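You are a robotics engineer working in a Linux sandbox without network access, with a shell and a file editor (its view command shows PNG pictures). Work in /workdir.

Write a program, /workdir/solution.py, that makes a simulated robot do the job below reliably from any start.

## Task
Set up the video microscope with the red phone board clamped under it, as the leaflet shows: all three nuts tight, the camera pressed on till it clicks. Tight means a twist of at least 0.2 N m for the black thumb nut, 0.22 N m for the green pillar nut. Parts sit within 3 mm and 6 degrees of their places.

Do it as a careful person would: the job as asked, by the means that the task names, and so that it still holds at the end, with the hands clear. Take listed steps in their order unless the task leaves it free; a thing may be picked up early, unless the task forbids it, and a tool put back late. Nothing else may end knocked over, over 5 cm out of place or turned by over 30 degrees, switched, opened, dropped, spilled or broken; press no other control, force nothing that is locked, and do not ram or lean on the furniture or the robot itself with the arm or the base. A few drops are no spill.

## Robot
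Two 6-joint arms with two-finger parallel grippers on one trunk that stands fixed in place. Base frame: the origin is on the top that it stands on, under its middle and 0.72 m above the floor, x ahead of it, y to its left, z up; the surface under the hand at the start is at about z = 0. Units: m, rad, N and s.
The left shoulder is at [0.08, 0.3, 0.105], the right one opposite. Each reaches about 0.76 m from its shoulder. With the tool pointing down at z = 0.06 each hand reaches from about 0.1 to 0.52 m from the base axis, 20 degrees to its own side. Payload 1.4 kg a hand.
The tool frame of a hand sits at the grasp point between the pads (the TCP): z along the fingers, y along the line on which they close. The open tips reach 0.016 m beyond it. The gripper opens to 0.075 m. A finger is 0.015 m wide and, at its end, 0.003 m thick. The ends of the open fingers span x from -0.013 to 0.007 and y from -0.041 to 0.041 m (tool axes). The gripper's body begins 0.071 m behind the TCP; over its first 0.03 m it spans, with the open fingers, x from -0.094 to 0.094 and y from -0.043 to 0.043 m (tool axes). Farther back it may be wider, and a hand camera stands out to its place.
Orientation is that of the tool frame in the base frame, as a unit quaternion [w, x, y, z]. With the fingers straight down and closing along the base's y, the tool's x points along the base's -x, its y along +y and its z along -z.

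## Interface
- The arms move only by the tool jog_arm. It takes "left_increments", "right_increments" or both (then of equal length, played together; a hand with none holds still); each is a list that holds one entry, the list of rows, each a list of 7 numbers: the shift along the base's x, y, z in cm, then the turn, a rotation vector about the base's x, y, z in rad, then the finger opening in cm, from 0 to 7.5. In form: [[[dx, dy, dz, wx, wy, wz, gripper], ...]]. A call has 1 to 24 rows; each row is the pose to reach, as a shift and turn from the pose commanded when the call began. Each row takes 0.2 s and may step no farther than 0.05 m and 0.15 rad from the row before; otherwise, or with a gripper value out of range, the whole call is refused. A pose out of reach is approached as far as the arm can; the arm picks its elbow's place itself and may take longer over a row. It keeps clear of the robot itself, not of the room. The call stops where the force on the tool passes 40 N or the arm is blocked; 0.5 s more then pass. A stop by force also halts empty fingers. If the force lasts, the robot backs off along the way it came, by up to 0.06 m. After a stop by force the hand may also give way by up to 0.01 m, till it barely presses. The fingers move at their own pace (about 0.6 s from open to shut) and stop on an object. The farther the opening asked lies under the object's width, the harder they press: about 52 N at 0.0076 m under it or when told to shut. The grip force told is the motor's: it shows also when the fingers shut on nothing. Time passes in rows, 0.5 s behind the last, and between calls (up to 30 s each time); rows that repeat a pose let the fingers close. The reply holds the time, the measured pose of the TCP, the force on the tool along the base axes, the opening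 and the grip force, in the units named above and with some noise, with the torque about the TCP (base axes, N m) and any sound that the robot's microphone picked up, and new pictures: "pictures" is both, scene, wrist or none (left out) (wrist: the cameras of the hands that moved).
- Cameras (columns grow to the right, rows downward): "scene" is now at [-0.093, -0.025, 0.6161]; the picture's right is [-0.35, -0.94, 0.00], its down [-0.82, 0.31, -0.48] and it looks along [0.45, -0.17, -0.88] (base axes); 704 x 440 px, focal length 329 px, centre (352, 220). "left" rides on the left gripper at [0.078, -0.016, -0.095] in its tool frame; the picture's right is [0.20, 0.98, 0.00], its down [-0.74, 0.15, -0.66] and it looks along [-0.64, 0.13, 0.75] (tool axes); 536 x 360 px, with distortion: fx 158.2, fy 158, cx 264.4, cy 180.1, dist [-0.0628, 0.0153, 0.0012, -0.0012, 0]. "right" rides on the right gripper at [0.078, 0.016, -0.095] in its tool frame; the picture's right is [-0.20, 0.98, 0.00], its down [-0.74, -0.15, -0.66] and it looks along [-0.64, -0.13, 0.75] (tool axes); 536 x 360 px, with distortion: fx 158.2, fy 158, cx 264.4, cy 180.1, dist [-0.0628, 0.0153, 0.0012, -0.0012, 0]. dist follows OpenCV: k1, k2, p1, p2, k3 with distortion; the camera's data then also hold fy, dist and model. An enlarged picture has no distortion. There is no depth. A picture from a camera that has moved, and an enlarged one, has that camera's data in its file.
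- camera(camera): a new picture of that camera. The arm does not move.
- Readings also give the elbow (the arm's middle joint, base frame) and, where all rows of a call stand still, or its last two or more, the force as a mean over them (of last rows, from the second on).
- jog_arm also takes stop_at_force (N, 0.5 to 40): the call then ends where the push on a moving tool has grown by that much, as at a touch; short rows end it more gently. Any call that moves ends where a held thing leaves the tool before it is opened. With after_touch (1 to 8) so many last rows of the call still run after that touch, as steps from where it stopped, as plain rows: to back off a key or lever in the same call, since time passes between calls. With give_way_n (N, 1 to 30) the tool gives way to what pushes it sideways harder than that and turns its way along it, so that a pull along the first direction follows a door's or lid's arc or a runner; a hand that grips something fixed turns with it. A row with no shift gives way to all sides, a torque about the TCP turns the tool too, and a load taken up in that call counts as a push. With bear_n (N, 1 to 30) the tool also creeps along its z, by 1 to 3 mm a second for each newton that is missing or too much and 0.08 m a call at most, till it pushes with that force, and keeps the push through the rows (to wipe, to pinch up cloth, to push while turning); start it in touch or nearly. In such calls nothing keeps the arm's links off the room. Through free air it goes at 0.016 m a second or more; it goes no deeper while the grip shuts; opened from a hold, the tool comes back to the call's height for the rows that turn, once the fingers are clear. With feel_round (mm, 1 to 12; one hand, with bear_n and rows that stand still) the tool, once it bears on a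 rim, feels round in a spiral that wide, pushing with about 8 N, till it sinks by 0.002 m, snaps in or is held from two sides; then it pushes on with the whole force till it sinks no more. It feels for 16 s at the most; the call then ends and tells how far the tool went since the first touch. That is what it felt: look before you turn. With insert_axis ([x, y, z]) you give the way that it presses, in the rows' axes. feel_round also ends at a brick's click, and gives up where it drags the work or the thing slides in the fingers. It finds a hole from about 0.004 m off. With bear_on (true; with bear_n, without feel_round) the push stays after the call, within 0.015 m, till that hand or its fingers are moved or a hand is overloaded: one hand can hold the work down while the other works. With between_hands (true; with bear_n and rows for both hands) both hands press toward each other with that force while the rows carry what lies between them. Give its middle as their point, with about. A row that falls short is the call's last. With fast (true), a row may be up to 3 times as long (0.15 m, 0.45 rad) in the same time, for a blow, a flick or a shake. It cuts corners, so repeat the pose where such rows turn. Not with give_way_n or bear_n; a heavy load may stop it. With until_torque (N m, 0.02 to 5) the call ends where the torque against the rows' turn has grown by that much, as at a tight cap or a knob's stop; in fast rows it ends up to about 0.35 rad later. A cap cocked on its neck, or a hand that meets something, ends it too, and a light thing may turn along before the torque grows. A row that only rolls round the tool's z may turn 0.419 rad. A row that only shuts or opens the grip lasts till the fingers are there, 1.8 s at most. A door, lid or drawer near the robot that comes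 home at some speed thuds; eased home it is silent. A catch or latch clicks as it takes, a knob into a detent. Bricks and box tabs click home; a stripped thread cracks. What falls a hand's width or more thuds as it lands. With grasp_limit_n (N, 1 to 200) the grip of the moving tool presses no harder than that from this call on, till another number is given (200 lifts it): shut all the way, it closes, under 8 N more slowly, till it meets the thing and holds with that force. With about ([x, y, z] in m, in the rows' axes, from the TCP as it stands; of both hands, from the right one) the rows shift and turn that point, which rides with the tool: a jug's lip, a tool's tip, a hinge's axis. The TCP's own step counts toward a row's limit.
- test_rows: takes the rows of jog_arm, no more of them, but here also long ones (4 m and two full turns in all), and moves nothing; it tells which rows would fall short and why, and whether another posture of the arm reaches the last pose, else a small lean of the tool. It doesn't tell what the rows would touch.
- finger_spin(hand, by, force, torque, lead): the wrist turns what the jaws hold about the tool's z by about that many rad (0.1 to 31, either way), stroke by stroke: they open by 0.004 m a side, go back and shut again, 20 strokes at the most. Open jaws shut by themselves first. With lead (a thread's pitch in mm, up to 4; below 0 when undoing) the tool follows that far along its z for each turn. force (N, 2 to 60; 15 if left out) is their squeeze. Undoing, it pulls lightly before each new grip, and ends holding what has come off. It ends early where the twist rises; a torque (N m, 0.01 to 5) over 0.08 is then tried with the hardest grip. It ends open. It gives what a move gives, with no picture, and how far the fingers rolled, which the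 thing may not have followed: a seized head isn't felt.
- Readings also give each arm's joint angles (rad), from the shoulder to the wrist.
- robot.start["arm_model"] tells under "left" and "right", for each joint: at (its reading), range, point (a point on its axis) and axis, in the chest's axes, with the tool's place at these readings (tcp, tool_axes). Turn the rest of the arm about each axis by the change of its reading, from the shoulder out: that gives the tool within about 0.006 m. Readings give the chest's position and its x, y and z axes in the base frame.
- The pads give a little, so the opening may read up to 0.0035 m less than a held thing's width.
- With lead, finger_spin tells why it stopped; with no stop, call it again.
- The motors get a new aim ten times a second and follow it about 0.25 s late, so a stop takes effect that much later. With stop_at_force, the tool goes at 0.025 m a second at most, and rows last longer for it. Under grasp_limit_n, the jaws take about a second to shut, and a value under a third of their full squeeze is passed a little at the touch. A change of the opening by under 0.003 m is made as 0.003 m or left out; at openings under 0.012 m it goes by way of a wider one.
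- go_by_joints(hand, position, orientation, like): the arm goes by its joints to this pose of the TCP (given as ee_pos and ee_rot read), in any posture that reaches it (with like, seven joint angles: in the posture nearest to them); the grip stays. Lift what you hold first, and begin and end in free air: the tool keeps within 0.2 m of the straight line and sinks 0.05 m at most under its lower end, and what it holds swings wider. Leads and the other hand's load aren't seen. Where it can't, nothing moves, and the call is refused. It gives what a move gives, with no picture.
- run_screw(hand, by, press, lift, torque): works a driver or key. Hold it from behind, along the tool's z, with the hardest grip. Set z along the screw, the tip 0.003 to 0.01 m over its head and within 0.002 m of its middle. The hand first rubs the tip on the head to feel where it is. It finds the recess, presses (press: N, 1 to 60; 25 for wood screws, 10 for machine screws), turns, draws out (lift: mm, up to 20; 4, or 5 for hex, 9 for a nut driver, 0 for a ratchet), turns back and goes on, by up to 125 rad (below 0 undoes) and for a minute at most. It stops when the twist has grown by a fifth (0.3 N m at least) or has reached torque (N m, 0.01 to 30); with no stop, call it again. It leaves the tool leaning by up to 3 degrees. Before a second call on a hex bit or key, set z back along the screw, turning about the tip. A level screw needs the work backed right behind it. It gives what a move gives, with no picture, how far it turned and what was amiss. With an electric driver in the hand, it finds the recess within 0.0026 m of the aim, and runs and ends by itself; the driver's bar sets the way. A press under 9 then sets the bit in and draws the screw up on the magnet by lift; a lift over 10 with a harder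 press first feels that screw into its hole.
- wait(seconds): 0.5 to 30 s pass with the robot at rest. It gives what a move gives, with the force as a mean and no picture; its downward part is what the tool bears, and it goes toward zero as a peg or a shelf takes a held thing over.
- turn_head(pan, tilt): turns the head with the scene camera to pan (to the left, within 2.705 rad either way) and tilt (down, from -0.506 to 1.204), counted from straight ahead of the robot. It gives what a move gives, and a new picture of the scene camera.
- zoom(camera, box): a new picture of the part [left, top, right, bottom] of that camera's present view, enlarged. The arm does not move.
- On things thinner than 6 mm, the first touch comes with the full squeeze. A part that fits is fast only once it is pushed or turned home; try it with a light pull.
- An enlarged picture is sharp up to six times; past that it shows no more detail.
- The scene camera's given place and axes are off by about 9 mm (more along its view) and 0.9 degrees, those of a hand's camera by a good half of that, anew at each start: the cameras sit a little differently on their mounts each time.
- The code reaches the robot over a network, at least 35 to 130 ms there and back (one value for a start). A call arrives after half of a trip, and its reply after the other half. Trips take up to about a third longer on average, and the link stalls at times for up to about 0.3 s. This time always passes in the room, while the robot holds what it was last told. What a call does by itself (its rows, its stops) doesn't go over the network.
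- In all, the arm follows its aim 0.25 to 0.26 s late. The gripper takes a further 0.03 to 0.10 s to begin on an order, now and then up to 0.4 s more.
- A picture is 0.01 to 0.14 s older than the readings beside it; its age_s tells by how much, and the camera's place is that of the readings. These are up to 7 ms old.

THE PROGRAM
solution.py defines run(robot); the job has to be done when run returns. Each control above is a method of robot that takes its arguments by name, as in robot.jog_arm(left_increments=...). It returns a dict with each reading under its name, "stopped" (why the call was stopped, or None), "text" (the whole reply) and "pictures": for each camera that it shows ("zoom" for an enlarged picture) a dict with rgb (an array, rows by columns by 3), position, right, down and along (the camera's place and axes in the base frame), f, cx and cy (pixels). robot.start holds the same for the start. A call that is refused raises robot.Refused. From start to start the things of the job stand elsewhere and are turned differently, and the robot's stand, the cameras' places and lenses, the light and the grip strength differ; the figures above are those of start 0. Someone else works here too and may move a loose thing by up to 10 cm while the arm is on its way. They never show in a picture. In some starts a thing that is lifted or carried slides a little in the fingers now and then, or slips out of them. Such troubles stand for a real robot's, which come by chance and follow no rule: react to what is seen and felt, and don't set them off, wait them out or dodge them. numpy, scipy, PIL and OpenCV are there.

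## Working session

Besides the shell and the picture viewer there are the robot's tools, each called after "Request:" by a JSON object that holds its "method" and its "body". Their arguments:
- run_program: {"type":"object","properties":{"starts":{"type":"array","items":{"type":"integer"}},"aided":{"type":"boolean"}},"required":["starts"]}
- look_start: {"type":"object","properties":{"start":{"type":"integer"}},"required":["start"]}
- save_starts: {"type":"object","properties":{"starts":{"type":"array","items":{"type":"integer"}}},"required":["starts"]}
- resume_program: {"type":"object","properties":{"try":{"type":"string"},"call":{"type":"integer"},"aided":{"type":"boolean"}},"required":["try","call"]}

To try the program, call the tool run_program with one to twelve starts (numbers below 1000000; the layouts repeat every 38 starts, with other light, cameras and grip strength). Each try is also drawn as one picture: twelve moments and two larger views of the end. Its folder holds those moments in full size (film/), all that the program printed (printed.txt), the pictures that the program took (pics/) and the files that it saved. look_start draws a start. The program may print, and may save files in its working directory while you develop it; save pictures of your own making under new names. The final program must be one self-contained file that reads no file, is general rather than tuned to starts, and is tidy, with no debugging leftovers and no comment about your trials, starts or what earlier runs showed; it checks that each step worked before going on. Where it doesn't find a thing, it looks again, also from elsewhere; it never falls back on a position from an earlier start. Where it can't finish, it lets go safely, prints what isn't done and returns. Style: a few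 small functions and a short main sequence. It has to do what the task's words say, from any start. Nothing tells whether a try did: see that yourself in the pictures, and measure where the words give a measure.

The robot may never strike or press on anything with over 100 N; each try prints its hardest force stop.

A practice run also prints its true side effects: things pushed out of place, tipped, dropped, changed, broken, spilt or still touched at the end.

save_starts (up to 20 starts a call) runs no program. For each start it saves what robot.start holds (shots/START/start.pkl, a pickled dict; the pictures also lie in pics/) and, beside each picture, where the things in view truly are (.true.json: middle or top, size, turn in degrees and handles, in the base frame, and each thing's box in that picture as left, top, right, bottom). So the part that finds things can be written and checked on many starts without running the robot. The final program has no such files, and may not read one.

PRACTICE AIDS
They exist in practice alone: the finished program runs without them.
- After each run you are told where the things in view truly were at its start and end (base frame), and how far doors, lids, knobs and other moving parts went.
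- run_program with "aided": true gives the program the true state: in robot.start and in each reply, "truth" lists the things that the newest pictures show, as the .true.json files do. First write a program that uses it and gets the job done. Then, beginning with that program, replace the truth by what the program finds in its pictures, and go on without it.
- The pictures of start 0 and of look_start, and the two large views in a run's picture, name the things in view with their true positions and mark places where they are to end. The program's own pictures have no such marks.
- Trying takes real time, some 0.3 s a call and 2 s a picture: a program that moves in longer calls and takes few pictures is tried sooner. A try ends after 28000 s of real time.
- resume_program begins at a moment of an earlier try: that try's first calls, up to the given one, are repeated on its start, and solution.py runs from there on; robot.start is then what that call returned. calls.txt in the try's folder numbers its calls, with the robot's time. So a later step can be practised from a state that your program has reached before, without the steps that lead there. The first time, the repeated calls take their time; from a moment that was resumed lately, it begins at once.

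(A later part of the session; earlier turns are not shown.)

```bash
cd /workdir; cat dev/src/70_plan*
```

```text
# ---------------------------------------------------------------- choosing a hand and a grasp

TILTS = np.radians([-60, -50, -40, -30, -20, -10, 0, 10, 20, 30, 40, 45, 50, 53, 56, 58, 62, 70])
PAD = np.array([(x, 0, z) for x in np.linspace(-7, 7, 8) for z in np.linspace(-8, TIP, 17)])
DIRECTIONS = unit(np.array([v for v in product(range(-10, 11), repeat=3) if max(map(abs, v)) == 10]))
STANDOFF = 32.0                                   # how far the hand stays back before and after a grasp


@dataclass(frozen=True)
class Pinch:
    """Where a part can be held: between faces that far apart across a level direction, with the tips down to low."""
    width: float
    low: float
    high: float
    across: float = 0.0
    at: tuple = (0.0, 0.0)
    cost: float = 0.0
    squeeze: float = FULL_SQUEEZE

    def tool(self, side, tilt):
        """The tool's pose in the part's frame; its fingers lean by tilt about the line on which they close.

        The hand's camera hangs lower than the tips of fingers that lean far, so these take the part higher up.
        """
        R = rz(self.across + side * PI / 2) @ ry(PI - tilt)
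        pad, low = PAD @ R.T, max(self.low, min(135 * (tilt - 0.9), self.high - 6))
        bottom = pad[:, 2].min()
        middle = pad[pad[:, 2] - bottom < self.high - low].mean(0)
        return pose((self.at[0] - middle[0], self.at[1] - middle[1], low - bottom), R)

    def lying(self, lie):
        """The pinch on the same spot of a part that lies so, in the table's axes; if it lies on one of the faces, on top and bottom."""
        across, (x, y, z) = lie[:3, :3] @ rz(self.across)[:, 0], apply(lie, (*self.at, (self.low + self.high) / 2))
        if lie[2, 2] > 0.7:
            yield self
        elif abs(across[2]) < 0.1:
            low, high = (z - 8, z + 2) if lie[2, 2] > -0.7 else (lie[2, 3] - self.high + 1, lie[2, 3] - self.low)
            yield replace(self, low=max(low, 0.6), high=high, across=math.atan2(across[1], across[0]), at=(x, y))
        elif abs(across[2]) > 0.99:
            (x, y, _), top = apply(lie, (*self.at, self.high / 2)), z + self.width / 2
            yield replace(self, width=self.high, low=top - 10, high=top, across=math.atan2(lie[1, 2], lie[0, 2]), at=(x, y))


@dataclass
class Seat:
    """Where a part belongs on a host.

    The part meets its guide entry mm higher, fits it closely from snug mm and may be let go below let_go mm.
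    A nut meets its thread at thread mm and needs that twist in N m. A short guide lets the part lean by give rad.
    """
    host: Thing
    local: np.ndarray
    entry: float
    snug: float
    let_go: float = 0.0
    thread: float = 0.0
    twist: float = 0.0
    click: bool = False
    give: float = 0.0

    @property
    def T(self):
        return self.host.T @ self.local

    def allow_for_play(self):
        """A host that sits on a long guide itself may have rocked on it."""
        if self.host.shape not in (STAND, CRADLE):
            self.host.loosen(spread((0.15, 0.15, 0.5), 0.015))


class Part(Thing):
    def __init__(self, belief, name, shape, symmetry, pinches, seat, rest=0.0):
        super().__init__(belief, name, shape, symmetry, rest)
        self.pinches, self.seat, self.loose = pinches, seat, bool(seat.twist or seat.click)
        self.failed, self.origin, self.in_reach = [], None, False

    @property
    def miss(self):
        """Its offset from its seat."""
        return self.T[:3, 3] - self.seat.T[:3, 3]

    @property
    def near_seat(self):
        return (self.seat.host.seated or self.seat.host.shape is STAND) and norm(self.miss[:2]) < 12 and self.miss[2] > -6 and self.upright

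    @property
    def engaged(self):
        """Whether it is well on its guide."""
        return self.near_seat and self.miss[2] < self.seat.snug - 3.2

    @property
    def home(self):
        """Whether it is on its seat; what lies between low guides must not ride on them."""
        miss, leniency = gap(self.seat.T, self.T), 0.4 * len(self.failed)
        if self.seat.snug > 6:
            return self.found and norm(miss[:3]) < 2.5 + leniency and norm(miss[3:]) < 0.08 + leniency / 30
        rise = (self.corners - apply(self.seat.T, self.shape.corners))[:, 2].max()
        return self.found and norm(miss[:3]) < 2.5 and norm(miss[3:]) < 0.08 and rise < 1.3 + leniency


@dataclass
class Plan:
    """One move of a part, from where it lies to its seat or to a stopover."""
    part: Part
    arm: Arm
    pinch: Pinch
    grasp: np.ndarray                             # the tool's pose in the part's frame
    cost: float
    skew: float = 0.0                             # by how much the closing fingers have to turn the part
    plumb: tuple = (0, 0, 1)                      # about this axis of its own
    pick_turn: np.ndarray = None                  # which of the part's like sides faces the hand, where it lies
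    seat_turn: np.ndarray = None                  # and on its seat
    drop: float = 0.0                             # how far above the seat the hand has to let go
    sweep: float = 0.0                            # how far it can turn a nut clockwise from there
    stopover: np.ndarray = None                   # where on the table the part is to go instead
    lean: float = 0.0                             # how far from upright it has to be let go there
    up: tuple = (0, 0, 1)                         # with this direction of its own upward

    @property
    def approach(self):
        """The tool's pose in the part's frame before the fingers close."""
        pivot = pose(apply(self.grasp, (0, 0, 6)))
        return pivot @ pose(R=rot(np.multiply(self.skew, self.plumb))) @ inv(pivot) @ self.grasp

    @property
    def opening(self):
        return min(self.pinch.width + 13 + 50 * abs(self.skew), WIDE_OPEN)

    @property
    def goal(self):
        return self.part.seat.T @ self.seat_turn

    @property
    def leaning(self):
        """The pose, in its upright frame, of the part as it leans on its lowest corner."""
        corners = self.part.shape.corners
        foot = corners[np.argmin(corners @ self.up)]
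        return pose(foot * (1, 1, 0), rot(self.lean * unit(np.cross(self.up, UP)))) @ pose(-foot)

    @property
    def retreat(self):
        """How far the hand has to draw back after letting go."""
        return STANDOFF + self.part.shape.radius * (self.lean > 0)

    def headroom(self, ups):
        """How far the open hand stays over the table when the part touches it with that direction of its own upward."""
        balls = hand_balls(round(self.opening), -16 * SIDE[self.arm.hand])
        lowest = np.inner(ups, apply(self.grasp, balls[:, :3])) - balls[:, 3] - np.minimum(0.3 * balls[:, 3], 5)
        return lowest.min(-1) + 7 - np.inner(ups, self.part.shape.corners).min(-1)

    def like(self, other):
        return self.arm is other.arm and self.pinch == other.pinch and norm(gap(self.grasp, other.grasp)[3:]) < 0.2


def backed(T, distance):
    return T @ pose((0, 0, -distance))


def strain(bench, arm, poses, opening, without=()):
    """A cost for taking the tool through these poses; infinite if it can't be done."""
    path = [arm.solve(T) for T in poses]
    if any(q is None for q in path):
        return np.inf
    room = bench.clearance(arm, [arm.joints(lifted(T, 2.0)) if T[2, 3] < 60 else q for T, q in zip(poses, path)], opening, without=without).min()
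    leeway, stretch = min(arm.leeway(q) for q in path), min(q[2] for q in path)
    if room < 0.5:
        return np.inf
    return max(0, 1 - room / 6) + max(0, 1 - leeway / 0.15) + max(0, 0.9 - stretch) + 0.2 * abs(path[0][4]) + 0.05 * abs(path[0][5])


def in_sight(arm, q, points, bodies):
    """Which of the points these bodies do not hide from the hand's camera at those joint angles."""
    eye = (arm.tool(q) @ arm.camera.local)[:3, 3]
    return cast(bodies, eye, unit(points - eye))[0] > np.linalg.norm(points - eye, axis=1) - 1


def hidden(bench, plan, q, T):
    """Whether other things hide most of the part, at that pose, from the hand's camera at those joint angles."""
    return in_sight(plan.arm, q, apply(T, plan.part.shape.sketch), bench.scene(plan.part)).mean() < 0.45


def pick_cost(bench, plan, T, without=(), retreat=STANDOFF):
    """A cost for taking the part from that pose, or for setting it down there."""
    arm, tool = plan.arm, T @ plan.approach
    if arm.solve(tool) is None:
        return np.inf
    poses = [backed(tool, back) for back in np.arange(0, retreat + 1, STANDOFF / 2)] + [arm.raised(tool, STANDOFF)]
    cost = strain(bench, arm, poses, plan.opening, without)
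    return cost + 2.0 * (cost < np.inf and hidden(bench, plan, arm.joints(backed(tool, STANDOFF)), T))


def seat_cost(bench, plan, T):
    """A cost for setting the part down at T from above, and the height at which it has to be let go."""
    seat, tool, opening = plan.part.seat, lifted(T @ plan.grasp, max(-plan.pinch.low, 0)), plan.pinch.width + 8
    if plan.arm.solve(lifted(tool, seat.snug + 4)) is None:
        return np.inf, 0.0
    hover = [plan.arm.eased(lifted(tool, height), T[:3, 3] + UP * height) for height in (seat.entry + 6, seat.entry + 14)]
    entering = strain(bench, plan.arm, [lifted(tool, seat.snug + 4), *hover], opening, [plan.part])
    for drop in np.arange(0, seat.let_go + 0.1, 12) if entering < np.inf else ():
        low = lifted(tool, drop)
        cost = strain(bench, plan.arm, [low, backed(low, STANDOFF), lifted(tool, (drop + seat.entry) / 2)], opening, [plan.part])
        if cost < np.inf:
            return max(entering, cost) + 0.012 * drop, drop
    return np.inf, 0.0


def cheapest(plans):
    return sorted((plan for plan in plans if plan.cost < np.inf), key=lambda plan: plan.cost)


def grasps(bench, part, lie=np.eye(4)):
    """Ways to hold the part as it lies; straight down is liked best, and what went wrong before less."""
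    upright, pinches = lie[2, 2] > 0.7, [lying for pinch in part.pinches for lying in pinch.lying(lie)]
    frame, sides = (np.eye(4), (1, -1)[:1 + part.symmetry % 2]) if upright else (inv(lie), (1, -1))
    plans = [Plan(part, arm, pinch, frame @ pinch.tool(side, tilt), pinch.cost + (0.5 * tilt if tilt > 0 else -2 * tilt))
             for arm, pinch, side, tilt in product(bench.arms, pinches, sides, TILTS)]
    return cheapest(replace(plan, cost=plan.cost + 0.6 * sum(map(plan.like, part.failed))) for plan in plans)


def seatings(bench, part):
    """All ways to hold the part that let a hand set it on its seat."""
    plans, turns = grasps(bench, part), part.turns()
    if part.seat.give:
        turns.append(pose(5 * UP, ry(-part.seat.give)) @ pose(-5 * UP))
    for plan in plans:
        costs, drops = np.array([seat_cost(bench, plan, part.seat.T @ turn) for turn in turns]).T
        costs[part.symmetry:] += 0.5
        best, cost = costs.argmin(), costs.min()
        if part.seat.twist:
            cost, best, steps = min((costs[np.arange(k - n, k + 1)].mean() + 4 / n, k, n) for k in range(ROUND) for n in range(2, 9))
            plan.sweep = steps * 2 * PI / ROUND
        plan.seat_turn, plan.drop = turns[best], drops[best]
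        plan.cost += cost
    return cheapest(plans)


def picks(bench, plans, count=1, without=()):
    """The best few of these plans for their part as it lies."""
    best = []
    for plan in plans:
        if len(best) == count and plan.cost > best[-1].cost:
            break
        part, ways = plan.part, []
        turns = part.turns()
        if part.reversible and not part.upright:
            turns += [pose((0, 0, part.shape.hi[2]), ry(PI)) @ turn for turn in turns]
        for skew in (0, 0.25, -0.25, 0.45, -0.45)[:1 if part.symmetry == ROUND and part.upright else 3 if part.rest else 5]:
            if not ways:
                skewed = [replace(plan, skew=skew, plumb=(part.T @ turn)[2, :3], pick_turn=turn, cost=plan.cost + 6 * abs(skew)) for turn in turns]
                ways = cheapest(replace(way, cost=way.cost + pick_cost(bench, way, part.T @ way.pick_turn, without)) for way in skewed)
        best = cheapest(best + ways[:1])[:count]
    return best


@contextmanager
def foreseen(bench, part):
    """The bench as it will be when the part's turn has come."""
    earlier = {other: (other.parent, other.local, other.found) for other in bench.parts[:bench.parts.index(part)] if not other.seated}
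    for other in earlier:
        other.parent, other.local, other.found = other.seat.host, other.seat.local, True
    yield
    for other, state in earlier.items():
        other.parent, other.local, other.found = state


def free_spots(bench, part, lie=np.eye(4)):
    """Poses for the part, lying so, on open table, the handiest first."""
    grid = np.stack(np.meshgrid(np.arange(0, 640, 10), np.arange(-600, 600, 10), 10.0, indexing='ij'), -1).reshape(-1, 3)
    fixed = bench.scene(part) + [(FOOT_ZONE, arm.foot) for arm in bench.arms] + [MAST]
    room = np.min([bench.clutter.distance(grid)] + [shape.distance(apply(inv(T), grid)) for shape, T in fixed], 0).reshape(64, 120)
    places, spots = grid[(np.abs(grid[:, 0] - 320) < 200) & (np.abs(grid[:, 1]) < 480)] * (1, 1, 0), []
    for turn in np.arange(0, 2 * PI / (part.symmetry if abs(lie[2, 2]) > 0.7 else 1) - 0.01, PI / 6):
        T = pose(R=rz(turn)) @ pose(-apply(lie, part.shape.middle) * (1, 1, 0)) @ lie
        cells = np.round((places[:, None] + apply(T, part.shape.sketch) - grid[0]) / 10).astype(int)
        least = room[cells[..., 0], cells[..., 1]].min(1)
        merit = np.where(least > 17, np.minimum(least, 50) - 0.06 * np.linalg.norm(places - (280, 0, 0), axis=1), -np.inf)
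        for _ in range(16):
            best = merit.argmax()
            spots.append((merit[best], pose(places[best]) @ T))
            merit[np.linalg.norm(places - places[best], axis=1) < 70] = -np.inf
    return [T for merit, T in sorted(spots, key=lambda spot: -spot[0]) if merit > -np.inf]


def setting_down(bench, plans, T):
    """The best of these plans for setting their part down at T."""
    part = plans[0].part
    ways = [replace(plan, seat_turn=turn @ plan.leaning, stopover=T) for plan in plans for turn in part.turns()[::max(part.symmetry // 8, 1)]]
    costs = [way.cost + pick_cost(bench, replace(way, skew=0), T @ way.seat_turn, [part], way.retreat) for way in ways]
    return replace(ways[np.argmin(costs)], cost=min(costs))


def by_hand(bench, plans):
    return [[plan for plan in plans if plan.arm is arm] for arm in bench.arms]


def holds(bench, part):
    return grasps(bench, part, part.lie(part.T))


def best_stopover(bench, plans, spots, onward, most=np.inf):
    """One of the plans, made to end at the spot from which the onward plans cost least, and less than most."""
    firsts, best = [first for own in by_hand(bench, plans) for first in picks(bench, own, 6)], None
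    if not firsts:
        return None
    part = firsts[0].part
    with foreseen(bench, part):
        costs = [min(setting_down(bench, onward, T).cost if onward else 9, 9) + k / len(spots) / 2 for k, T in enumerate(spots)]
    for k in np.argsort(costs):
        if costs[k] < most and norm(gap(part.T, spots[k]) * (1, 1, 1, 100, 100, 100 / part.symmetry)) > 40:
            first = setting_down(bench, firsts, spots[k])
            if (cost := costs[k] + first.cost * (2 if first.lean else 1 / 3)) < most:
                most, best = cost, first
    return best


def rightings(bench, part, spots):
    """Ways to hold a part that has fallen over, and to let it go at one of these spots as nearly upright as the table allows."""
    plans = []
    for plan in holds(bench, part):
        headroom = plan.headroom(DIRECTIONS)
        for up in {tuple(max(DIRECTIONS[headroom > margin], key=UP.dot, default=-UP)) for margin in (6.5, 16)}:
            lean = math.acos(up[2])
            plans.append(replace(plan, up=up, lean=lean, cost=plan.cost / 2 + 3 * lean + bench.chance.uniform(0, 0.4)))
    return [plan for plan in cheapest(plans)[:150] if any(setting_down(bench, [plan], T).cost < np.inf for T in spots[:36])]


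def stopover(bench, part, most=np.inf):
    """A plan to stand the part in a place from which it can be seated for less than most, or else in any handy place.

    A part that has fallen over and lies badly for standing it up is first laid down turned another way.
    """
    spots = free_spots(bench, part)
    with foreseen(bench, part):
        onward = [plan for own in by_hand(bench, [plan for plan in seatings(bench, part) if plan.headroom(UP) > 0]) for plan in own[:4]]
    if part.upright:
        return best_stopover(bench, holds(bench, part), spots, onward, most)
    plans = rightings(bench, part, spots)
    best = best_stopover(bench, plans, spots, onward, most)
    if not plans or most < np.inf or best and best.lean < plans[0].lean + 0.3:
        return best
    onward = [replace(plan, up=UP, lean=0, cost=plan.cost - plans[0].cost) for plan in plans[:8]]
    return best_stopover(bench, holds(bench, part), free_spots(bench, part, part.lie(part.T)), onward, 4) or best


def hindrances(bench, part):
    """The fewest loose parts that have to go before a hand can get at this one."""
    others = [other for other in bench.parts if other.found and not other.seated and other is not part and other.shape is not BOARD]
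    others = sorted((other for other in others if norm(other.middle - part.middle) < 300), key=lambda other: -other.shape.radius)
    for other in list(others):
        if picks(bench, holds(bench, part), without=[o for o in others if o is not other]):
            others.remove(other)
    return others if picks(bench, holds(bench, part), without=others) else []


def way_out(bench, part, depth=2):
    """A plan to move the part aside or, if it is hemmed in, one that is in its way."""
    plan = None if part.shape is BOARD and part.upright else stopover(bench, part)
    for other in hindrances(bench, part) if depth and not plan else ():
        plan = plan or way_out(bench, other, depth - 1)
    return plan


def shut_in(bench, part):
    """Whether the part will be much harder to get at when its turn has come than it is now."""
    now = picks(bench, holds(bench, part))
    with foreseen(bench, part):
        then = picks(bench, holds(bench, part))
    return bool(now) and (not then or then[0].cost > now[0].cost + 0.6)


def choose(bench, part):
    """The next move toward getting the part onto its seat."""
    for later in bench.parts[bench.parts.index(part) + 1:] if part.shape is BRACKET else ():
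        if later.found and not later.in_reach:
            later.in_reach = True
            if shut_in(bench, later) and (plan := stopover(bench, later)):
                return plan
    plans = seatings(bench, part)
    if not plans:
        raise Hopeless(f'no hand can reach the place of the {part.name}')
    if part.loose and part.engaged:
        return replace(plans[0], pick_turn=pose(R=rz(yaw_of(plans[0].goal) - yaw_of(part.T))))
    for direct in picks(bench, plans, without=[part.seat.host] * (part.shape is BOARD)):
        awkward = direct.cost > plans[0].cost + 1.6 and part.shape is not BOARD
        return awkward and stopover(bench, part, direct.cost - 1.0) or direct
    if plan := way_out(bench, part):
        return plan
    raise Hopeless(f'no hand can take the {part.name} as it lies')


def add_kit(bench):
    """Enters the parts, in the order of the leaflet."""
    def part(name, shape, symmetry, pinches, host, place, entry, snug=None, turn=0.0, rest=0.0, **fastening):
        seat = Seat(host, pose(place, rz(turn)), entry, snug or entry, **fastening)
        return bench.add(Part(bench.belief, name, shape, symmetry, pinches, seat, rest))

    def on_pillar(name, shape, symmetry, pinches, z, give=0.0):
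        return part(name, shape, symmetry, pinches, stand, (PILLAR_X, 0, z), PILLAR_TOP - z, 173 - z, let_go=max(155 - z, 0), give=give)

    def by_ring(width, high):
        return [Pinch(width, 2, high, across, (-PILLAR_X, 0), 1.2) for across in np.radians([45, 67, 90, 113, 135])]

    stand = bench.stand
    cradle = part('teal cradle', CRADLE, 2, [Pinch(56, 0.6, 5, 0, (0, y), abs(y) / 18, 6) for y in (0, 32, -32)], stand, (0, 0, 16.5), 4.5)
    part('red phone board', BOARD, 1, [Pinch(40, -3.2, 1.7)], cradle, (0, 0, 5), 2, rest=8)
    sides = ('left', STUD_Y, 0), ('right', -STUD_Y, PI)
    for side, y, turn in sides:
        part(f'{side} gold clamp', CLAMP, 1, [Pinch(20, 1, 8), Pinch(49, 2, 8, PI / 2, (0, -0.5), 0.3)], stand, (0, y, 22.6), STUD_TOP - 22.6, turn=turn)
    for side, y, _ in sides:
        part(f'{side} thumb nut', THUMB_NUT, ROUND, [Pinch(26.2, 5, 15)], stand, (0, y, 30.4), 13.2, thread=6.5, twist=0.2)
    on_pillar('long spacer', LONG_SPACER, 4, [Pinch(30, 37, 55), Pinch(30, 10, 55)], 16)
    on_pillar('ring lamp', LAMP, 1, [Pinch(30, 4, 22, PI / 2), *by_ring(58, 16)], 71.4)
    on_pillar('orange spacer', SHORT_SPACER, 4, [Pinch(30, 3, 20)], 93.5)
    focus = on_pillar('focus arm', FOCUS_ARM, 1, [Pinch(30, 22, 40, PI / 2, (3, 0)), *by_ring(52, 18)], 113.5)
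    by_arm = [Pinch(20.8, 2, 24, 0, (0, -y), y / 120) for y in (45, 85, 110, 132)]
    bracket = on_pillar('monitor bracket', BRACKET, 1, [Pinch(30, 2, 24), *by_arm], 153.8, 0.04)
    part('washer', WASHER, ROUND, [Pinch(32, 0.4, 5)], stand, (PILLAR_X, 0, 177.8), PILLAR_TOP - 177.8)
    part('green nut', PILLAR_NUT, ROUND, [Pinch(34.2, 5, 15)], stand, (PILLAR_X, 0, 181), 14, thread=7.5, twist=0.22)
    lens = part('zoom lens', LENS, ROUND, [Pinch(44, 44, 66)], focus, (-PILLAR_X, 0, -17), 35)
    part('blue camera', CAMERA, ROUND, [Pinch(44, 8, 36)], lens, (0, 0, 75.5), 10.5, click=True)
    by_faces = [Pinch(14, low, 78, 0, (0, y), (y / 90) ** 2) for low, y in (*product((55, 24), (0, 35, -35)), (23, -48))]
    part('monitor', MONITOR, 1, by_faces, bracket, (0, -84.3, 6), 18, rest=4, let_go=8, give=0.08)
```

```bash
cd /workdir; cat dev/src/50_arm*
```

```text
# ---------------------------------------------------------------- arms and cameras

# How far the joints may be from their readings: for good, in one posture, and after one move.
JOINT_ERROR = np.array([[15, 15, 18, 35, 35, 50], [4, 4, 5, 7, 7, 7], [1.8, 0.6, 0.6, 1, 1.5, 2]]) / 1000
SWAY = np.diag((3 * JOINT_ERROR[1]) ** 2)                              # and now and then, as after a touch
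PARKED = np.array([0.0, -0.7, 1.55, 0.6, 0.0, 0.0])
STIFFNESS = np.array([80, 80, 80, 10, 10, 10]) * 1000.0                # of the joints, in N mm per rad
SHAKE = 0.011, -0.009, 0.007, -0.005, 0.0035, -0.002, 0, 0
MOST_SAG, WIDE_OPEN, FULL_SQUEEZE = 12.0, 75.0, 200


class Stopped(Trouble):
    """A move ended before its last row."""


class Arm:
    """One arm. Its poses and joint angles are true ones, as far as they are known, not those that it reads."""

    def __init__(self, robot, belief, hand):
        self.robot, self.belief, self.hand = robot, belief, hand
        self.errors, self.slot = np.zeros(18), belief.claim(self, np.diag(JOINT_ERROR.ravel() ** 2))
        self.foot = pose((60, 300 * SIDE[hand], 0))
        self.mount = Frame(belief, None, self.foot, spread(3.5, (0.012, 0.012, 0)))
        self.other, self.held, self.held_width, self.clicked = None, None, 0.0, False
        self.read(robot.start)
        self.aim, self.sag, self.opening = self.reading, np.zeros(6), WIDE_OPEN
        self.camera = Camera(robot, belief, hand, self, spread(4.5, 0.006))

    def read(self, reply):
        j, mirror = reply[self.hand + '_joint angles'], -SIDE[self.hand]
        q = np.array([mirror * j[0], j[1], j[3], j[4], mirror * (j[5] - PI / 2), mirror * j[6]])
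        J, miss = jacobian(q)[:3], 1000 * np.array(reply[self.hand + '_ee_pos']) - (self.foot @ fk(q))[:3, 3]
        self.reading = q + J.T @ np.linalg.solve(J @ J.T + np.eye(3) * 200 ** 2, miss)
        self.width = 1000 * reply[self.hand + '_width']
        self.clicked |= any(line.startswith('heard') and ('snap' in line or 'click' in line) for line in reply.get('text', '').split('\n'))

    def tool(self, q):
        return self.mount.T @ fk(q)

    def joints(self, T):
        return ik(inv(self.mount.T) @ T)

    @property
    def offset(self):
        return self.errors.reshape(3, 6).sum(0)

    @property
    def q(self):
        return self.reading + self.offset

    @property
    def T(self):
        return self.tool(self.q)

    @property
    def target(self):
        """Where the joints would come to rest if nothing held them back."""
        return self.aim + self.offset - self.sag

    @property
    def aimed(self):
        return self.tool(self.target)

    def nudge(self, change):
        self.errors = self.errors + change

    def slope(self):
        H = lever(self.T[:3, 3] - self.mount.T[:3, 3]) @ self.mount.slope()
        H[:, self.slot] = np.tile(jacobian(self.q), 3)
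        return H

    def loosen(self, cov):
        self.belief.fade(slice(self.slot.start + 6, self.slot.start + 12), 1.0, cov)

    def leeway(self, q):
        """How far the joints are from their ends."""
        return min((q - self.offset - Q_LOW).min(), (Q_HIGH - q + self.offset).min())

    def nimble(self, q):
        """Whether the arm is well away from its ends, from full stretch, and from having its hand over its own foot."""
        return self.leeway(q) > 0.015 and q[2] > 0.44 and links(q)[3] @ rz(q[0])[:, 0] > 45

    def solve(self, T, margin=0.02):
        q = self.joints(T)
        return q if q is not None and self.leeway(q) > margin and q[2] > 0.45 else None

    def eased(self, T, point):
        """The pose T, leant outward a little about that point if it is too high or too far for the arm."""
        axis = unit(np.cross(UP, apply(T, -HAND) - self.foot[:3, 3]))
        for lean in np.arange(0, 0.17, 0.02):
            leant = pose(point, rot(-lean * axis)) @ pose(-point) @ T
            if (q := self.solve(leant, 0.03)) is not None and q[2] > 0.6:
                return leant
        return T

    def raised(self, T, height):
        return self.eased(lifted(T, height), T[:3, 3] + UP * height)

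    def take(self, reply):
        """Takes in the readings after a move; the arm that holds still creeps, too."""
        for arm in (self, self.other):
            before = arm.reading
            arm.read(reply)
            move = gap(fk(before), fk(arm.reading))
            kept = np.repeat([1, math.exp(-(norm(move[:3]) / 250) ** 2 - (norm(move[3:]) / 0.7) ** 2), 0], 6)
            arm.errors *= kept
            arm.belief.fade(arm.slot, kept, np.diag(JOINT_ERROR.ravel() ** 2 * (1 - kept ** 2)))

    def send(self, path, **options):
        """Runs through these joint angles, one row each."""
        while path:
            aims, begin = [q - self.offset + self.sag for q in path[:24]], fk(self.aim)
            lead = joint_steps(self.aim, aims[0], 46.0, 0.142)[1:-1]
            aims, path = (lead + aims)[:24], path[24 - len(lead):]
            rows = [[*map(float, gap(begin, fk(q)) * (0.1, 0.1, 0.1, 1, 1, 1)), self.opening / 10] for q in aims]
            try:
                reply = self.robot.jog_arm(**{self.hand + '_increments': [rows]}, **options)
            except self.robot.Refused as refusal:
                raise Trouble(f'a move was refused: {refusal}') from refusal
            self.take(reply)
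            self.aim = aims[-1]
            stop = reply['stopped'] or 'out of reach' in reply['text'] and 'a pose was out of reach'
            if stop:
                self.aim = self.reading
                self.take(self.robot.wait(seconds=1.0))
            if self.held and not self.opening and self.width < self.held_width - 5:
                lost, self.held = self.held, None
                lost.lose()
                raise Trouble(f'the {lost.name} slipped out of the fingers')
            if stop or 'leant on' in reply['text']:
                raise Stopped(stop or 'the arm touched something')

    def along(self, T, step=25.0, turn=0.1, start=None):
        """Joint angles on the straight line to T."""
        start = self.aimed if start is None else start
        way = gap(start, T)
        count = int(max(norm(way[:3]) / step, norm(way[3:]) / turn)) + 1
        path = [self.solve(moved(start, way * (k + 1) / count), -0.01) for k in range(count)]
        if any(q is None for q in path):
            raise Trouble('a pose is out of reach')
        return path

    def line(self, T, step=25.0, **options):
        self.send(self.along(T, step), **options)

    def swing(self, *stops):
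        """Goes straight in joint angles from each stop to the next, slowing down at each."""
        self.sag = np.zeros(6)
        path = [self.target]
        for stop in stops:
            steps = joint_steps(path[-1], stop, 32.0, 0.13)
            path += [(3 * steps[0] + steps[1]) / 4, *steps[1:-1], (steps[-2] + 3 * stop) / 4, stop]
        self.send(path[1:])

    def glide(self, T):
        """Goes to T and ends with a dying shake, which keeps friction from leaving an error and moves the tool as little as can be."""
        path = self.along(T, 12.0)
        J = jacobian(path[-1])[:3] * np.array([[1], [1], [2]])
        signs = min(product((1, -1), (1.3,), (1.3, -1.3), *[(1, -1)] * 3), key=lambda s: norm(J @ s))
        self.send(path + [path[-1] + size * np.array(signs) for size in SHAKE])

    def settle(self, T, within):
        """Goes to T through free air, and allows from then on for the sag that shows there. Gives how far off it ends."""
        for _ in range(3):
            self.glide(T)
            miss = gap(self.T, T)
            if max(norm(miss[:3] / within), norm(miss[3:]) / (0.01 * np.max(within))) < 1:
                break
            self.sag = self.sag + 0.85 * joint_moves(self.q, miss, 35.0)
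            self.sag *= MOST_SAG / max(norm(jacobian(self.q) @ self.sag * LEVERAGE), MOST_SAG)
        return norm(miss[:3])

    def pushing(self, T, point, force):
        """The joint angles to aim at, for the tool to stand at T and push that point straight down with that force."""
        q = self.along(T, start=T)[0]
        return q - force * (lever(point - T[:3, 3]) @ jacobian(q))[2] / STIFFNESS

    def relax(self):
        """Stops pushing."""
        self.line(self.T, 6.0)

    def grip(self, opening, squeeze=FULL_SQUEEZE):
        self.opening, self.sag = opening, np.zeros(6)
        with suppress(Stopped):
            self.send([self.target] * (3 if squeeze == FULL_SQUEEZE else 8), grasp_limit_n=squeeze)

    def bodies(self, q):
        """The arm at those joint angles, as shapes with their poses; the fingers come first, the foot last."""
        shoulder, elbow, _, root, T = links(q)
        frames = [T, T] + [pose(point, rz(q[0]) @ ry(q[1:k].sum())) for point, k in ((root, 4), (elbow, 3), (shoulder, 2))]
        shapes = fingers(round(self.width), 1.5), PALM, WRIST_MOTOR, FORE_LINK, UPPER_LINK
        return [*zip(shapes, self.mount.T @ frames), (FOOT, self.foot)]

    def spine(self, q):
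        """Points along the upper arm, the forearm and the hand at those joint angles."""
        shoulder, elbow, wrist, root, T = links(q)
        return apply(self.foot, np.r_[np.linspace(shoulder, elbow, 5)[:-1], np.linspace(elbow, wrist, 4), np.linspace(root, T[:3, 3], 4)])

    def balls(self, q, opening):
        """Balls that fill the arm at those joint angles, eight for its forearm and wrist first."""
        _, elbow, wrist, root, T = links(q)
        hand, motor = hand_balls(round(opening), -16 * SIDE[self.hand]), pose(root, rz(q[0]) @ ry(q[1:4].sum()))
        centres = np.r_[np.linspace(elbow, wrist, 6), apply(motor, [(-69, 0, -2), (-64, 0, -20)]), apply(T, hand[:, :3])]
        return np.c_[apply(self.mount.T, centres), np.r_[np.linspace(55, 42, 6), 34, 34, hand[:, 3]]]


class Camera(Frame):
    def __init__(self, robot, belief, name, parent, cov):
        self.robot, self.name, self.lens = robot, name, robot.start['pictures'][name]
        super().__init__(belief, parent, inv(parent.T) @ told_pose(self.lens), cov)
        self.size = np.array(self.lens['rgb'].shape[1::-1])

    def pixels(self, points):
        """Where the points lie in its whole picture."""
        v = apply(inv(self.T), points)
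        v = np.clip(v[:, :2] / np.maximum(v[:, 2:], 1.0), -2, 2)
        k1, k2 = self.lens['dist'][:2] if 'dist' in self.lens else (0, 0)
        r2 = dots(v, v)[:, None]
        return v * (1 + k1 * r2 + k2 * r2 ** 2) * self.lens['f'] + (self.lens['cx'], self.lens['cy'])

    def recall(self, view):
        view.T = self.T

    def face(self, points):
        """Whether any of the points lie in its picture."""
        return (np.abs(self.pixels(points) / self.size - 0.5) < 0.47).all(1).any()

    def enlarge(self, corner, size):
        box = [int(round(v)) for v in (*corner, *(corner + size))]
        return self.robot.zoom(camera=self.name, box=box)['pictures']['zoom']

    def zoom(self, points, margin=8.0):
        """An enlarged picture of the points."""
        pixels = np.clip(self.pixels(points), 0, self.size)
        lo, hi = pixels.min(0), pixels.max(0)
        margin *= self.lens['f'] / norm(np.mean(points, 0) - self.T[:3, 3])
        size = self.size * np.clip(((hi - lo + 2 * margin) / self.size).max(), 1 / 6, 0.8)
        return View(self.enlarge(np.clip((lo + hi - size) / 2, 0, self.size - size), size), self.T)


class Head(Camera):
    """The scene camera; it rides on the pose that the robot tells for it."""

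    def __init__(self, robot, belief):
        self.told = told_pose(robot.start['pictures']['scene'])
        super().__init__(robot, belief, 'scene', Frame(belief, None, self.told, spread(0, 0)), spread(8.0, 0.012))

    def turn(self, pan, tilt=1.0):
        picture = self.robot.turn_head(pan=pan, tilt=tilt)['pictures']['scene']
        self.parent.local = self.told = told_pose(picture)
        self.loosen(spread(0.2, 0.0005))
        return picture

    def mosaic(self, pan, points, times=3):
        """The whole view at that pan, pieced together from enlarged pictures where the points lie."""
        whole = self.turn(pan)
        rgb = cv2.resize(np.ascontiguousarray(whole['rgb']), None, fx=times, fy=times)
        whole = dict(whole, rgb=rgb, **{key: whole[key] * times for key in ('f', 'cx', 'cy')})
        pixels, tile = self.pixels(points), self.size / times
        for cell in np.unique(pixels[((pixels > 0) & (pixels < self.size)).all(1)] // tile, axis=0):
            part = self.enlarge(np.clip(cell * tile - 2, 0, self.size - tile - 4), tile + 4)
            k, (x, y), (width, height) = whole['f'] / part['f'], (cell * self.size).astype(int), self.size
            M = np.c_[np.eye(2) * k, [whole[c] - 0.5 - k * (part[c] - 0.5) - at for c, at in (('cx', x), ('cy', y))]]
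            piece, plain = cv2.warpAffine(part['rgb'], M, (width, height), borderMode=cv2.BORDER_REPLICATE), rgb[y:y + height, x:x + width]
            plain[:] = np.minimum(piece * (plain.mean((0, 1)) / piece.mean((0, 1))), 255)
        return View(whole, self.T)

    def recall(self, view):
        """Takes the head to stand as it did for that view."""
        self.parent.local = view.told
        view.T = self.T

    def face(self, points):
        """Turns to the points, unless they are well in view."""
        self.parent.local, point = self.told, points.mean(0)
        if np.abs(self.pixels(point[None])[0] / self.size - 0.5).max() > 0.33:
            way = point - self.T[:3, 3]
            self.turn(math.atan2(way[1], way[0]), float(np.clip(math.atan2(-way[2], norm(way[:2])), 0.6, 1.15)))
        return True
```

```bash
cd /workdir; cp -r dev/src /tmp/src_19a; cat dev/src/85_skills*
```

```text
# ---------------------------------------------------------------- picking and placing

STAND_DECK = 22.9                                 # just over the blocks of the clamps
NUDGED, FALLEN = spread((12, 12, 0.3), (0.003, 0.003, 0.2)), spread((8, 8, 4), (0.1, 0.1, 0.2))


def in_hand(part, slide, across=0.4):
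    """The doubt about a held part that may have slid that far between the fingers, mostly downward."""
    carry, down = lever(part.local[:3, 3]), np.r_[part.parent.T[2, :3] * (slide, 0, slide), 0, 0, 0]
    return carry @ (spread((across * slide, 0.1, across * slide), (0.004, 0.025 * slide, 0.004)) + np.outer(down, down)) @ carry.T


def over(part, goal, height):
    """The tool's pose that holds the part that high over its goal."""
    T = lifted(goal, height)
    return part.parent.eased(T @ inv(part.local), T[:3, 3]) if height > part.seat.snug + 4 else T @ inv(part.local)


def look_at_held(bench, part):
    """Looks how the part hangs in the fingers."""
    bench.look(part.parent.camera, [part], {part: in_hand(part, 8.0, 0.6)})


def take_hold(plan):
    """Shuts the fingers on the part. That centres it between them, and squares it up unless it jams on its edges."""
    part, arm = plan.part, plan.arm
    arm.grip(0, plan.pinch.squeeze)
    excess = arm.width + 1.5 - plan.pinch.width
    if not -3.5 < excess < 3.5 + 22 * abs(plan.skew):
        part.dropped = True
        part.loosen(NUDGED)
        raise Trouble(f'the fingers did not shut on the {part.name}')
    x, _, z, _, pitch, _ = gap(pose(), inv(part.T @ plan.approach) @ arm.T)
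    part.put(arm, arm.T @ inv((plan.approach if excess > 5 else plan.grasp) @ pose((x, 0, z), ry(pitch))), spread(0, 0))
    part.loosen(in_hand(part, 0.5, 1.2 + 15 * abs(plan.skew)) + spread(0, 0.1 * abs(plan.skew)))
    arm.held, arm.held_width, arm.clicked = part, arm.width, False


def likeliest_lie(view, part, others):
    """The evidence, pose and lie that suit a close view of a fallen part best. Each way up is fitted roughly, and again where the best one lies."""
    believed = part.lie(part.T)
    best = 0, part.T, believed
    for doubt in (FALLEN, FALLEN / 9):
        _, seen, was = best
        for lie in part.lies():
            T = seen if (lie == was).all() else levelled(seen, was) @ inv(was) @ lie
            T = pose((apply(seen, part.shape.middle) - apply(T, part.shape.middle)) * (1, 1, 0)) @ T
            T = locate(view, part.shape, T, doubt, others).T
            merit = evidence(view, part.shape, T, others) * (1.12 if (lie == believed).all() else 1)
            best = max(best, (merit, T, lie), key=lambda find: find[0])
    return best


def tell_lie(bench, arm, part):
    """Looks from close by which way up a part lies that has fallen; some of its sides are much alike from afar."""
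    view = arm.camera.zoom(part.corners, 16)
    merit, T, lie = likeliest_lie(view, part, bench.scene(part) + arm.bodies(arm.q)[:1])
    if merit > 15 and (lie != part.lie(part.T)).any():
        part.put(None, *repose(bench, part, T, lie, view.T[:3, 3]))


def make_sure(bench, plan, margin=12):
    """Looks from the hand, or else from the head, whether the part still lies where the plan has it."""
    part, arm = plan.part, plan.arm
    part.loosen(spread((1, 1, 0), (0, 0, 0.02)))
    slack, round_it = {part: FALLEN if part.dropped else NUDGED}, np.concatenate([part.corners + margin * rz(k * PI / 2)[0] for k in range(4)])
    if hidden(bench, plan, arm.q, part.T):
        bench.look(bench.head, [part], slack, round_it)
    else:
        if part.dropped and margin:
            tell_lie(bench, arm, part)
        part.found = bool(bench.look(arm.camera, [part], {**slack, arm: SWAY}, round_it))
    if not part.found or norm(gap(part.origin @ plan.grasp, part.T @ plan.grasp) * (1, 1, 1, 12, 12, 0)) > 12:
        bench.plan = None if part.found else plan
        raise Trouble(f'the {part.name} is not where it was')


def fetch(bench, plan):
    """Goes to the part, makes sure of it from close by, if need be over what is in the way, and takes hold of it."""
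    part, arm = plan.part, plan.arm
    part.local = part.local @ plan.pick_turn
    part.origin = part.T
    before = backed(part.T @ plan.approach, STANDOFF)
    higher = (arm.solve(lifted(before, rise)) for rise in range(20, 140, 20) if hidden(bench, plan, arm.joints(before), part.T))
    for q in islice((q for q in higher if q is not None and not hidden(bench, plan, q, part.T) and bench.clearance(arm, [q], plan.opening)[0] > 5), 1):
        bench.travel(arm, q, plan.opening)
        make_sure(bench, plan)
    bench.travel(arm, arm.joints(before), plan.opening)
    for distance in (14, 0, 0):
        make_sure(bench, plan, distance)
        miss = arm.settle(backed(part.T @ plan.approach, distance), np.array([1.5, 1.5, 0.8]) + distance)
        if miss > 5 + distance:
            arm.line(backed(arm.T, STANDOFF - distance), 8.0)
            part.found = False
            raise Trouble(f'something is in the way at the {part.name}')
        if miss < 2.2 and not distance:
            break
    part.origin = part.T
    take_hold(plan)


def lift(bench, plan):
    """Raises the held part clear of the table, or of its guide, and looks how it hangs."""
    part, arm = plan.part, plan.arm
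    rise = part.seat.entry + 14 - part.miss[2] if part.near_seat else STANDOFF + part.origin[2, 3] - part.T[2, 3]
    while rise > 0 and arm.solve(arm.raised(arm.aimed, rise)) is None:
        rise -= 2
    arm.line(arm.raised(arm.aimed, max(rise, 0)), 8.0)
    part.loosen(in_hand(part, 0.6))
    look_at_held(bench, part)
    bench.look(bench.head, [part], {arm: SWAY})


def attend(bench, plan):
    """Takes the idle hand to where its camera sees the held part and its seat from another side than the working one."""
    part, arm, idle = plan.part, plan.arm, plan.arm.other
    spot, work = part.seat.T[:3, 3] + UP * part.seat.entry, [plan.goal @ pose(R=rz(-k * plan.sweep / 3)) @ plan.grasp for k in range(4)]
    beside = [arm.q, *(arm.joints(backed(lifted(T, plan.drop), back)) for T in work[:4 if plan.sweep else 1] for back in (0, STANDOFF))]
    side = unit((arm.camera.T[:3, 3] - spot)[:2])
    points = np.r_[apply(lifted(plan.goal, part.seat.entry + 6), part.shape.sketch), apply(plan.goal, part.shape.sketch)]
    bodies = bench.scene(part) + arm.bodies(arm.q)

    def cost(way):
        return abs(norm(way) - 240) / 200 + 2 * abs(unit(way)[2] - 0.5) + abs(unit(way[:2]) @ side) / 2

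    choices = outlooks(bench, idle, spot, cost, [q for q in beside if q is not None])
    shown = [in_sight(idle, q, points, bodies + idle.bodies(q)[:1]).mean() - k / 200 for k, q in enumerate(choices)]
    try:
        if choices:
            bench.swing(idle, choices[np.argmax(shown)])
    except Trouble:
        bench.park(idle)


def see_stand(bench, arm):
    """Makes sure of the stand, which slides easily, from the idle hand and the head, or else from the working hand."""
    stand = bench.stand
    stand.loosen(spread((0.1, 0.1, 0), (0, 0, 0.001)))
    seen = bench.look(arm.other.camera, [stand], {stand: NUDGED / 4, arm.other: SWAY}) + bench.look(bench.head, [stand], {stand: NUDGED / 4})
    if not (seen or bench.look(arm.camera, [stand], {stand: NUDGED / 4})):
        find_again(bench, stand)
        raise Trouble('the stand has shifted')


def watch(bench, plan):
    """Looks at the held part and what it is to go on, from both hands and from the head."""
    part, arm, stand = plan.part, plan.arm, bench.stand
    see_stand(bench, arm)
    spot = part.seat.T[:3, 3] + UP * part.seat.entry
    marks = [t for t in bench.things if t is stand or t.seated and t.shape.distance(apply(inv(t.T), spot[None]))[0] < 45]
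    near = np.r_[part.corners, spot + np.array([(x, y, -min(spot[2] - 10, 45)) for x in (-20, 20) for y in (-20, 20)])]
    part.loosen(in_hand(part, 0.5))
    look_at_held(bench, part)
    bench.look_round(arm, [*marks, part], {arm: SWAY}, near)


def allow_for_slide(bench, plan):
    """Makes sure that the hand has room at the seat with the part as it now hangs."""
    actual = replace(plan, grasp=inv(plan.part.local))
    if norm(gap(plan.grasp, actual.grasp) * (1, 1, 1, 50, 50, 50)) > 6:
        cost, plan.drop = seat_cost(bench, actual, plan.goal)
        if cost == np.inf:
            raise Trouble(f'the {plan.part.name} has slid too far in the fingers')


def carry(bench, plan):
    """Brings the held part close over its seat."""
    part, arm, entry = plan.part, plan.arm, plan.part.seat.entry
    allow_for_slide(bench, plan)
    stops = [arm.joints(over(part, plan.goal, entry + rise)) for rise in (26, 20, 14, 8)]
    stops = [q for q in stops if q is not None and arm.nimble(q)]
    if not stops:
        raise Trouble(f'the {part.name} cannot be held over its place')
    bench.travel(arm, stops[0])
    part.seat.allow_for_play()
    attend(bench, plan)
    watch(bench, plan)
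    allow_for_slide(bench, plan)
    arm.settle(over(part, plan.goal, entry + 6), 1.5)
    watch(bench, plan)


def wiggle(bench, plan, T, size, depth, hopping=False):
    """Rubs the held part round about the tool pose T, pressing lightly so that it drops into its guide, and lets it sink."""
    arm, axis, path = plan.arm, pose(apply(T, plan.part.local[:3, 3])), []
    way, twist = bench.chance.uniform(0, 2 * PI), (0.015 if size > 2 else 0.04) * (plan.part.symmetry < ROUND)
    for k in range(18):
        reach = size * math.sin(1.26 * k) * (not hopping)
        shift = pose(reach * rz(way + 0.29 * k)[:, 0] - 1.5 * UP, rz(twist * math.sin(0.9 * k)))
        hop = hopping * size / 400 * bench.chance.choice((-1, 1), 6) * bench.chance.uniform(0.6, 1.3, 6)
        path.append(arm.pushing(axis @ shift @ inv(axis) @ T, axis[:3, 3], 0.7) + hop)
    arm.send(arm.along(T, 2.5) + path + arm.along(lifted(T, -depth), 1.6, start=lifted(T, -3)))


def resting_height(plan):
    """How high over its seat the part is when the hand can take it no lower."""
    part, seat = plan.part, plan.part.seat
    tips = apply(inv(part.local), fingers(round(plan.arm.width)).corners)[:, 2].min()
    return seat.thread or (3.0 if seat.click else max(plan.drop, -tips))


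def beside_stud(plan, attempt):
    """Feels whether a nut that has gone down hangs free instead of resting on its thread."""
    part, arm = plan.part, plan.arm
    arm.line(lifted(arm.T, -part.miss[2] - 2.5), 2.0)
    free = part.miss[2] < 2.3 - attempt / 3
    arm.relax()
    if free:
        arm.loosen(SWAY)
    return free


def enter(bench, plan):
    """Gets the part into its guide. Where it catches, it is raised and tried again close by."""
    part, arm, level = plan.part, plan.arm, plan.part.seat.snug
    for attempt in range(20):
        goal = pose(0.6 * math.sqrt(attempt) * rz(2.4 * attempt)[:, 0]) @ plan.goal
        arm.glide(over(part, goal, level + 4))
        end = min(resting_height(plan), level)
        wiggle(bench, plan, over(part, goal, level), 4.0, min(7, level - end + 4), (attempt + (part.symmetry == ROUND)) % 2)
        down = part.miss[2] < max(level - 3.2, end + 1.5 + attempt / 20)
        if down and not (part.seat.twist and beside_stud(plan, attempt)):
            return
        arm.line(lifted(arm.T, level + 6 - part.miss[2]), 4.0)
        if part.seat.twist and part.miss[2] < level - 1.5:
            return arm.relax()
        if down or attempt % 3 == 1:
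            watch(bench, plan)
    raise Trouble(f'the {part.name} does not go onto its guide')


def lay(bench, plan):
    """Holds a part that is too thin to feel its pocket just over it, and shifts it till it is seen to be in line."""
    part, arm = plan.part, plan.arm
    for attempt in range(5):
        arm.settle(over(part, plan.goal, max(resting_height(plan), 1.5) + 1.0), np.array([0.4, 0.4, 0.9]))
        watch(bench, plan)
        if np.abs(part.corners - apply(plan.goal, part.shape.corners))[:, :2].max() < 0.55 + attempt / 10:
            return


def slide(bench, plan):
    """Follows the guide down. Where the part sticks, it is rocked and held more loosely."""
    part, arm, stuck = plan.part, plan.arm, 0
    while (way := part.miss[2] - resting_height(plan)) > 1.8 and stuck < 4:
        before = part.miss[2]
        arm.line(lifted(arm.T, -min(way + 3, 10)), 2.0)
        if before - part.miss[2] < min(way - 1.8, 4):
            stuck += 1
            if part.seat.let_go and part.symmetry > 1:
                arm.grip(0, 4)
            wiggle(bench, plan, arm.T, 1.0, 4)
    if way > max(part.seat.let_go - plan.drop, 4) or norm(part.miss[:2]) > 6:
        raise Trouble(f'the {part.name} does not go down')
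    plan.drop = max(part.miss[2], 0) * bool(part.seat.let_go)


def screw_down(plan):
    """Turns a nut clockwise, stroke by stroke, till three strokes running have ended against its twist."""
    part, arm, goal, tight = plan.part, plan.arm, plan.goal, 0
    shares = np.linspace(0, 1, int(plan.sweep / 0.13) + 2)
    arc = [arm.joints(lifted(goal, 0.5 - 2 * share) @ pose(R=rz(-plan.sweep * share)) @ plan.grasp) for share in shares]
    for _ in range(int(2.5 * part.seat.thread * 2 * PI / plan.sweep)):
        arm.opening = plan.pinch.width + 9
        reached = np.argmin([norm(q - arm.q) for q in arc])
        arm.send([arm.target, *joint_steps(arm.q, arc[reached], 10.0, 0.1)[1:-1], *arc[reached::-1]])
        arm.opening = 0
        try:
            arm.send([arm.target, *arc[1:]], until_torque=part.seat.twist + 0.1)
            tight = 0
        except Stopped as stop:
            tight = tight + 1 if 'torque' in str(stop) else 0
        part.put(arm, lifted(goal, part.seat.thread / 2), spread(1.0, 0.01))
        if tight == 3:
            part.loose = False
            return
    raise Trouble(f'the {part.name} does not come tight')


def press_on(plan):
    """Pushes the part straight down, harder and harder, till it clicks."""
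    part, arm = plan.part, plan.arm
    for force in range(4, 39, 2):
        T = over(part, plan.goal, part.miss[2])
        arm.send(joint_steps(arm.target, arm.pushing(T, part.middle, force), 8.0, 0.05)[1:])
        if arm.clicked:
            return
    raise Trouble(f'the {part.name} does not click')


def let_go(plan, host):
    """Opens the fingers and draws them back."""
    part, arm = plan.part, plan.arm
    arm.relax()
    arm.held = None
    part.attach(host)
    part.loose &= not (part.seat.click and arm.clicked)
    arm.grip(min(max(plan.pinch.width, arm.width) + (8 if host else 13), WIDE_OPEN))
    arm.line(backed(arm.aimed, plan.retreat), 8.0)


def touchdown(bench, plan):
    """The tool's pose at which the part as it now hangs meets the table at its stopover, level if that can be done."""
    part, goal = plan.part, plan.stopover @ plan.seat_turn
    level = pick_cost(bench, replace(plan, grasp=inv(part.local), skew=0), goal, [part]) < np.inf
    tool = goal @ (inv(part.local) if level else plan.grasp)
    return lifted(tool, apply(goal, part.shape.corners)[:, 2].min() - apply(tool @ part.local, part.shape.corners)[:, 2].min())


def set_down(bench, plan):
    """Carries the held part to its stopover and leaves it there."""
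    part, arm = plan.part, plan.arm
    bench.travel(arm, arm.joints(arm.raised(touchdown(bench, plan), STANDOFF)))
    look_at_held(bench, part)
    tool = touchdown(bench, plan)
    arm.settle(lifted(tool, 6), 2.5)
    arm.line(lifted(tool, -4), 2.0)
    let_go(plan, None)
    part.put(None, levelled(part.T, plan.stopover @ plan.seat_turn), spread((2, 2, 0.1), (0.001, 0.001, 0.04)))
    part.rest = part.T[2, 3] * part.upright
    if plan.lean:
        part.lose()


def vantages(bench, arm, point):
    """Leaves the hand where it is, then takes it out of the way, then to other places from which it sees the point."""
    yield
    bench.park(arm)
    yield
    for q in outlooks(bench, arm, point)[:9:4]:
        bench.travel(arm, q)
        yield


def check(bench, plan):
    """Looks whether the part sits on its seat, from elsewhere too if it does not show at once or seems to be off."""
    part, seat, arm, doubts = plan.part, plan.part.seat, plan.arm, 0
    astray = spread((2, 2, 1 + max(plan.drop / 2, min(seat.entry, 25) / 3)), 0.05)
    seat.allow_for_play()
    for _ in vantages(bench, arm, apply(seat.T, part.shape.middle)):
        see_stand(bench, arm)
        part.put(seat.host, seat.T, spread((0.7, 0.7, 1.2), 0.02))
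        part.found = part in bench.look_round(arm, [seat.host, part], {part: astray})
        doubts += part.found and not part.home
        if part.home or doubts == 2:
            break
    if not part.found:
        part.lose()
    part.loose |= bool(seat.twist) and not part.home
    part.seated = part.home and not part.loose


def pushers(bench, part, point, way):
    """Ways for fingertips to stand against that point of a seated flat part's edge, just over the blocks of the clamps.

    One finger of the open hand takes a long side; the nearly shut hand takes an end, astride the stud.
    """
    low, opening = STAND_DECK - part.seat.T[2, 3], 13 if way[1] else part.pinches[0].width + 9
    for arm, side, tilt in product(bench.arms, (1, -1), TILTS[4:]):
        pinch = Pinch(opening, low, low + 2.5)
        tool = pinch.tool(side, tilt)
        pad = apply(tool, PAD)
        reach = (pad[pad[:, 2] < pinch.high] @ way).max() if way[1] else -opening / 2
        yield Plan(part, arm, pinch, pose(point - reach * way) @ tool, abs(tilt))


def push_edge(bench, part, point, way, distance):
    """Pushes a flat part that way, from that distance till that point of its edge is in its place."""
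    def costed(plan):
        end = part.seat.T @ plan.grasp
        start = pose(-(distance + 4) * ahead) @ end
        return replace(plan, cost=plan.cost + strain(bench, plan.arm, [end, start, backed(start, STANDOFF)], plan.pinch.width, [part]))

    ahead = part.seat.T[:3, :3] @ way
    for plan in cheapest(map(costed, pushers(bench, part, point, way)))[:1]:
        arm, start = plan.arm, pose(-(distance + 4) * way) @ plan.grasp
        bench.travel(arm, arm.joints(backed(part.seat.T @ start, STANDOFF)), plan.pinch.width)
        for height in (8, 0):
            bench.look(arm.camera, [bench.stand], {arm: SWAY})
            if arm.settle(lifted(part.seat.T @ start, height), np.array([1.5, 1.5, 0.7]) + height) > 5 + height:
                arm.line(backed(arm.T, STANDOFF), 8.0)
                return arm
        for beyond in (2, 3.5, 5, 6.5):
            arm.line(part.seat.T @ pose(beyond * way) @ plan.grasp, 0.8)
            if gap(part.seat.T @ plan.grasp, arm.T)[:3] @ ahead > 0.8:
                break
        arm.line(lifted(part.seat.T @ start, 2), 3.0)
        arm.line(backed(arm.aimed, STANDOFF), 8.0)
        return arm


def nudge(bench, plan):
    """Pushes a flat part that rides on its guides in between them, each time where its edge stands out most."""
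    part, (x, y, _) = plan.part, plan.part.shape.hi
    points = np.array([(0, y, 0), (0, -y, 0), *((side * x, along, 0) for side in (1, -1) for along in (0, 22, -22))])
    ways = -np.sign(points) * np.where(points[:, :1], (1, 0, 0), (0, 1, 0))
    for _ in range(6):
        out = dots(points - apply(inv(part.seat.T) @ part.T, points), ways) - np.abs(points[:, 1] * ways[:, 0]) / 100
        if part.seated or not part.found or out.max() > 9:
            return
        k = np.argmax(out + bench.chance.normal(0, 0.25, len(out)))
        check(bench, replace(plan, arm=push_edge(bench, part, points[k], ways[k], max(out[k], 0)) or plan.arm))
```

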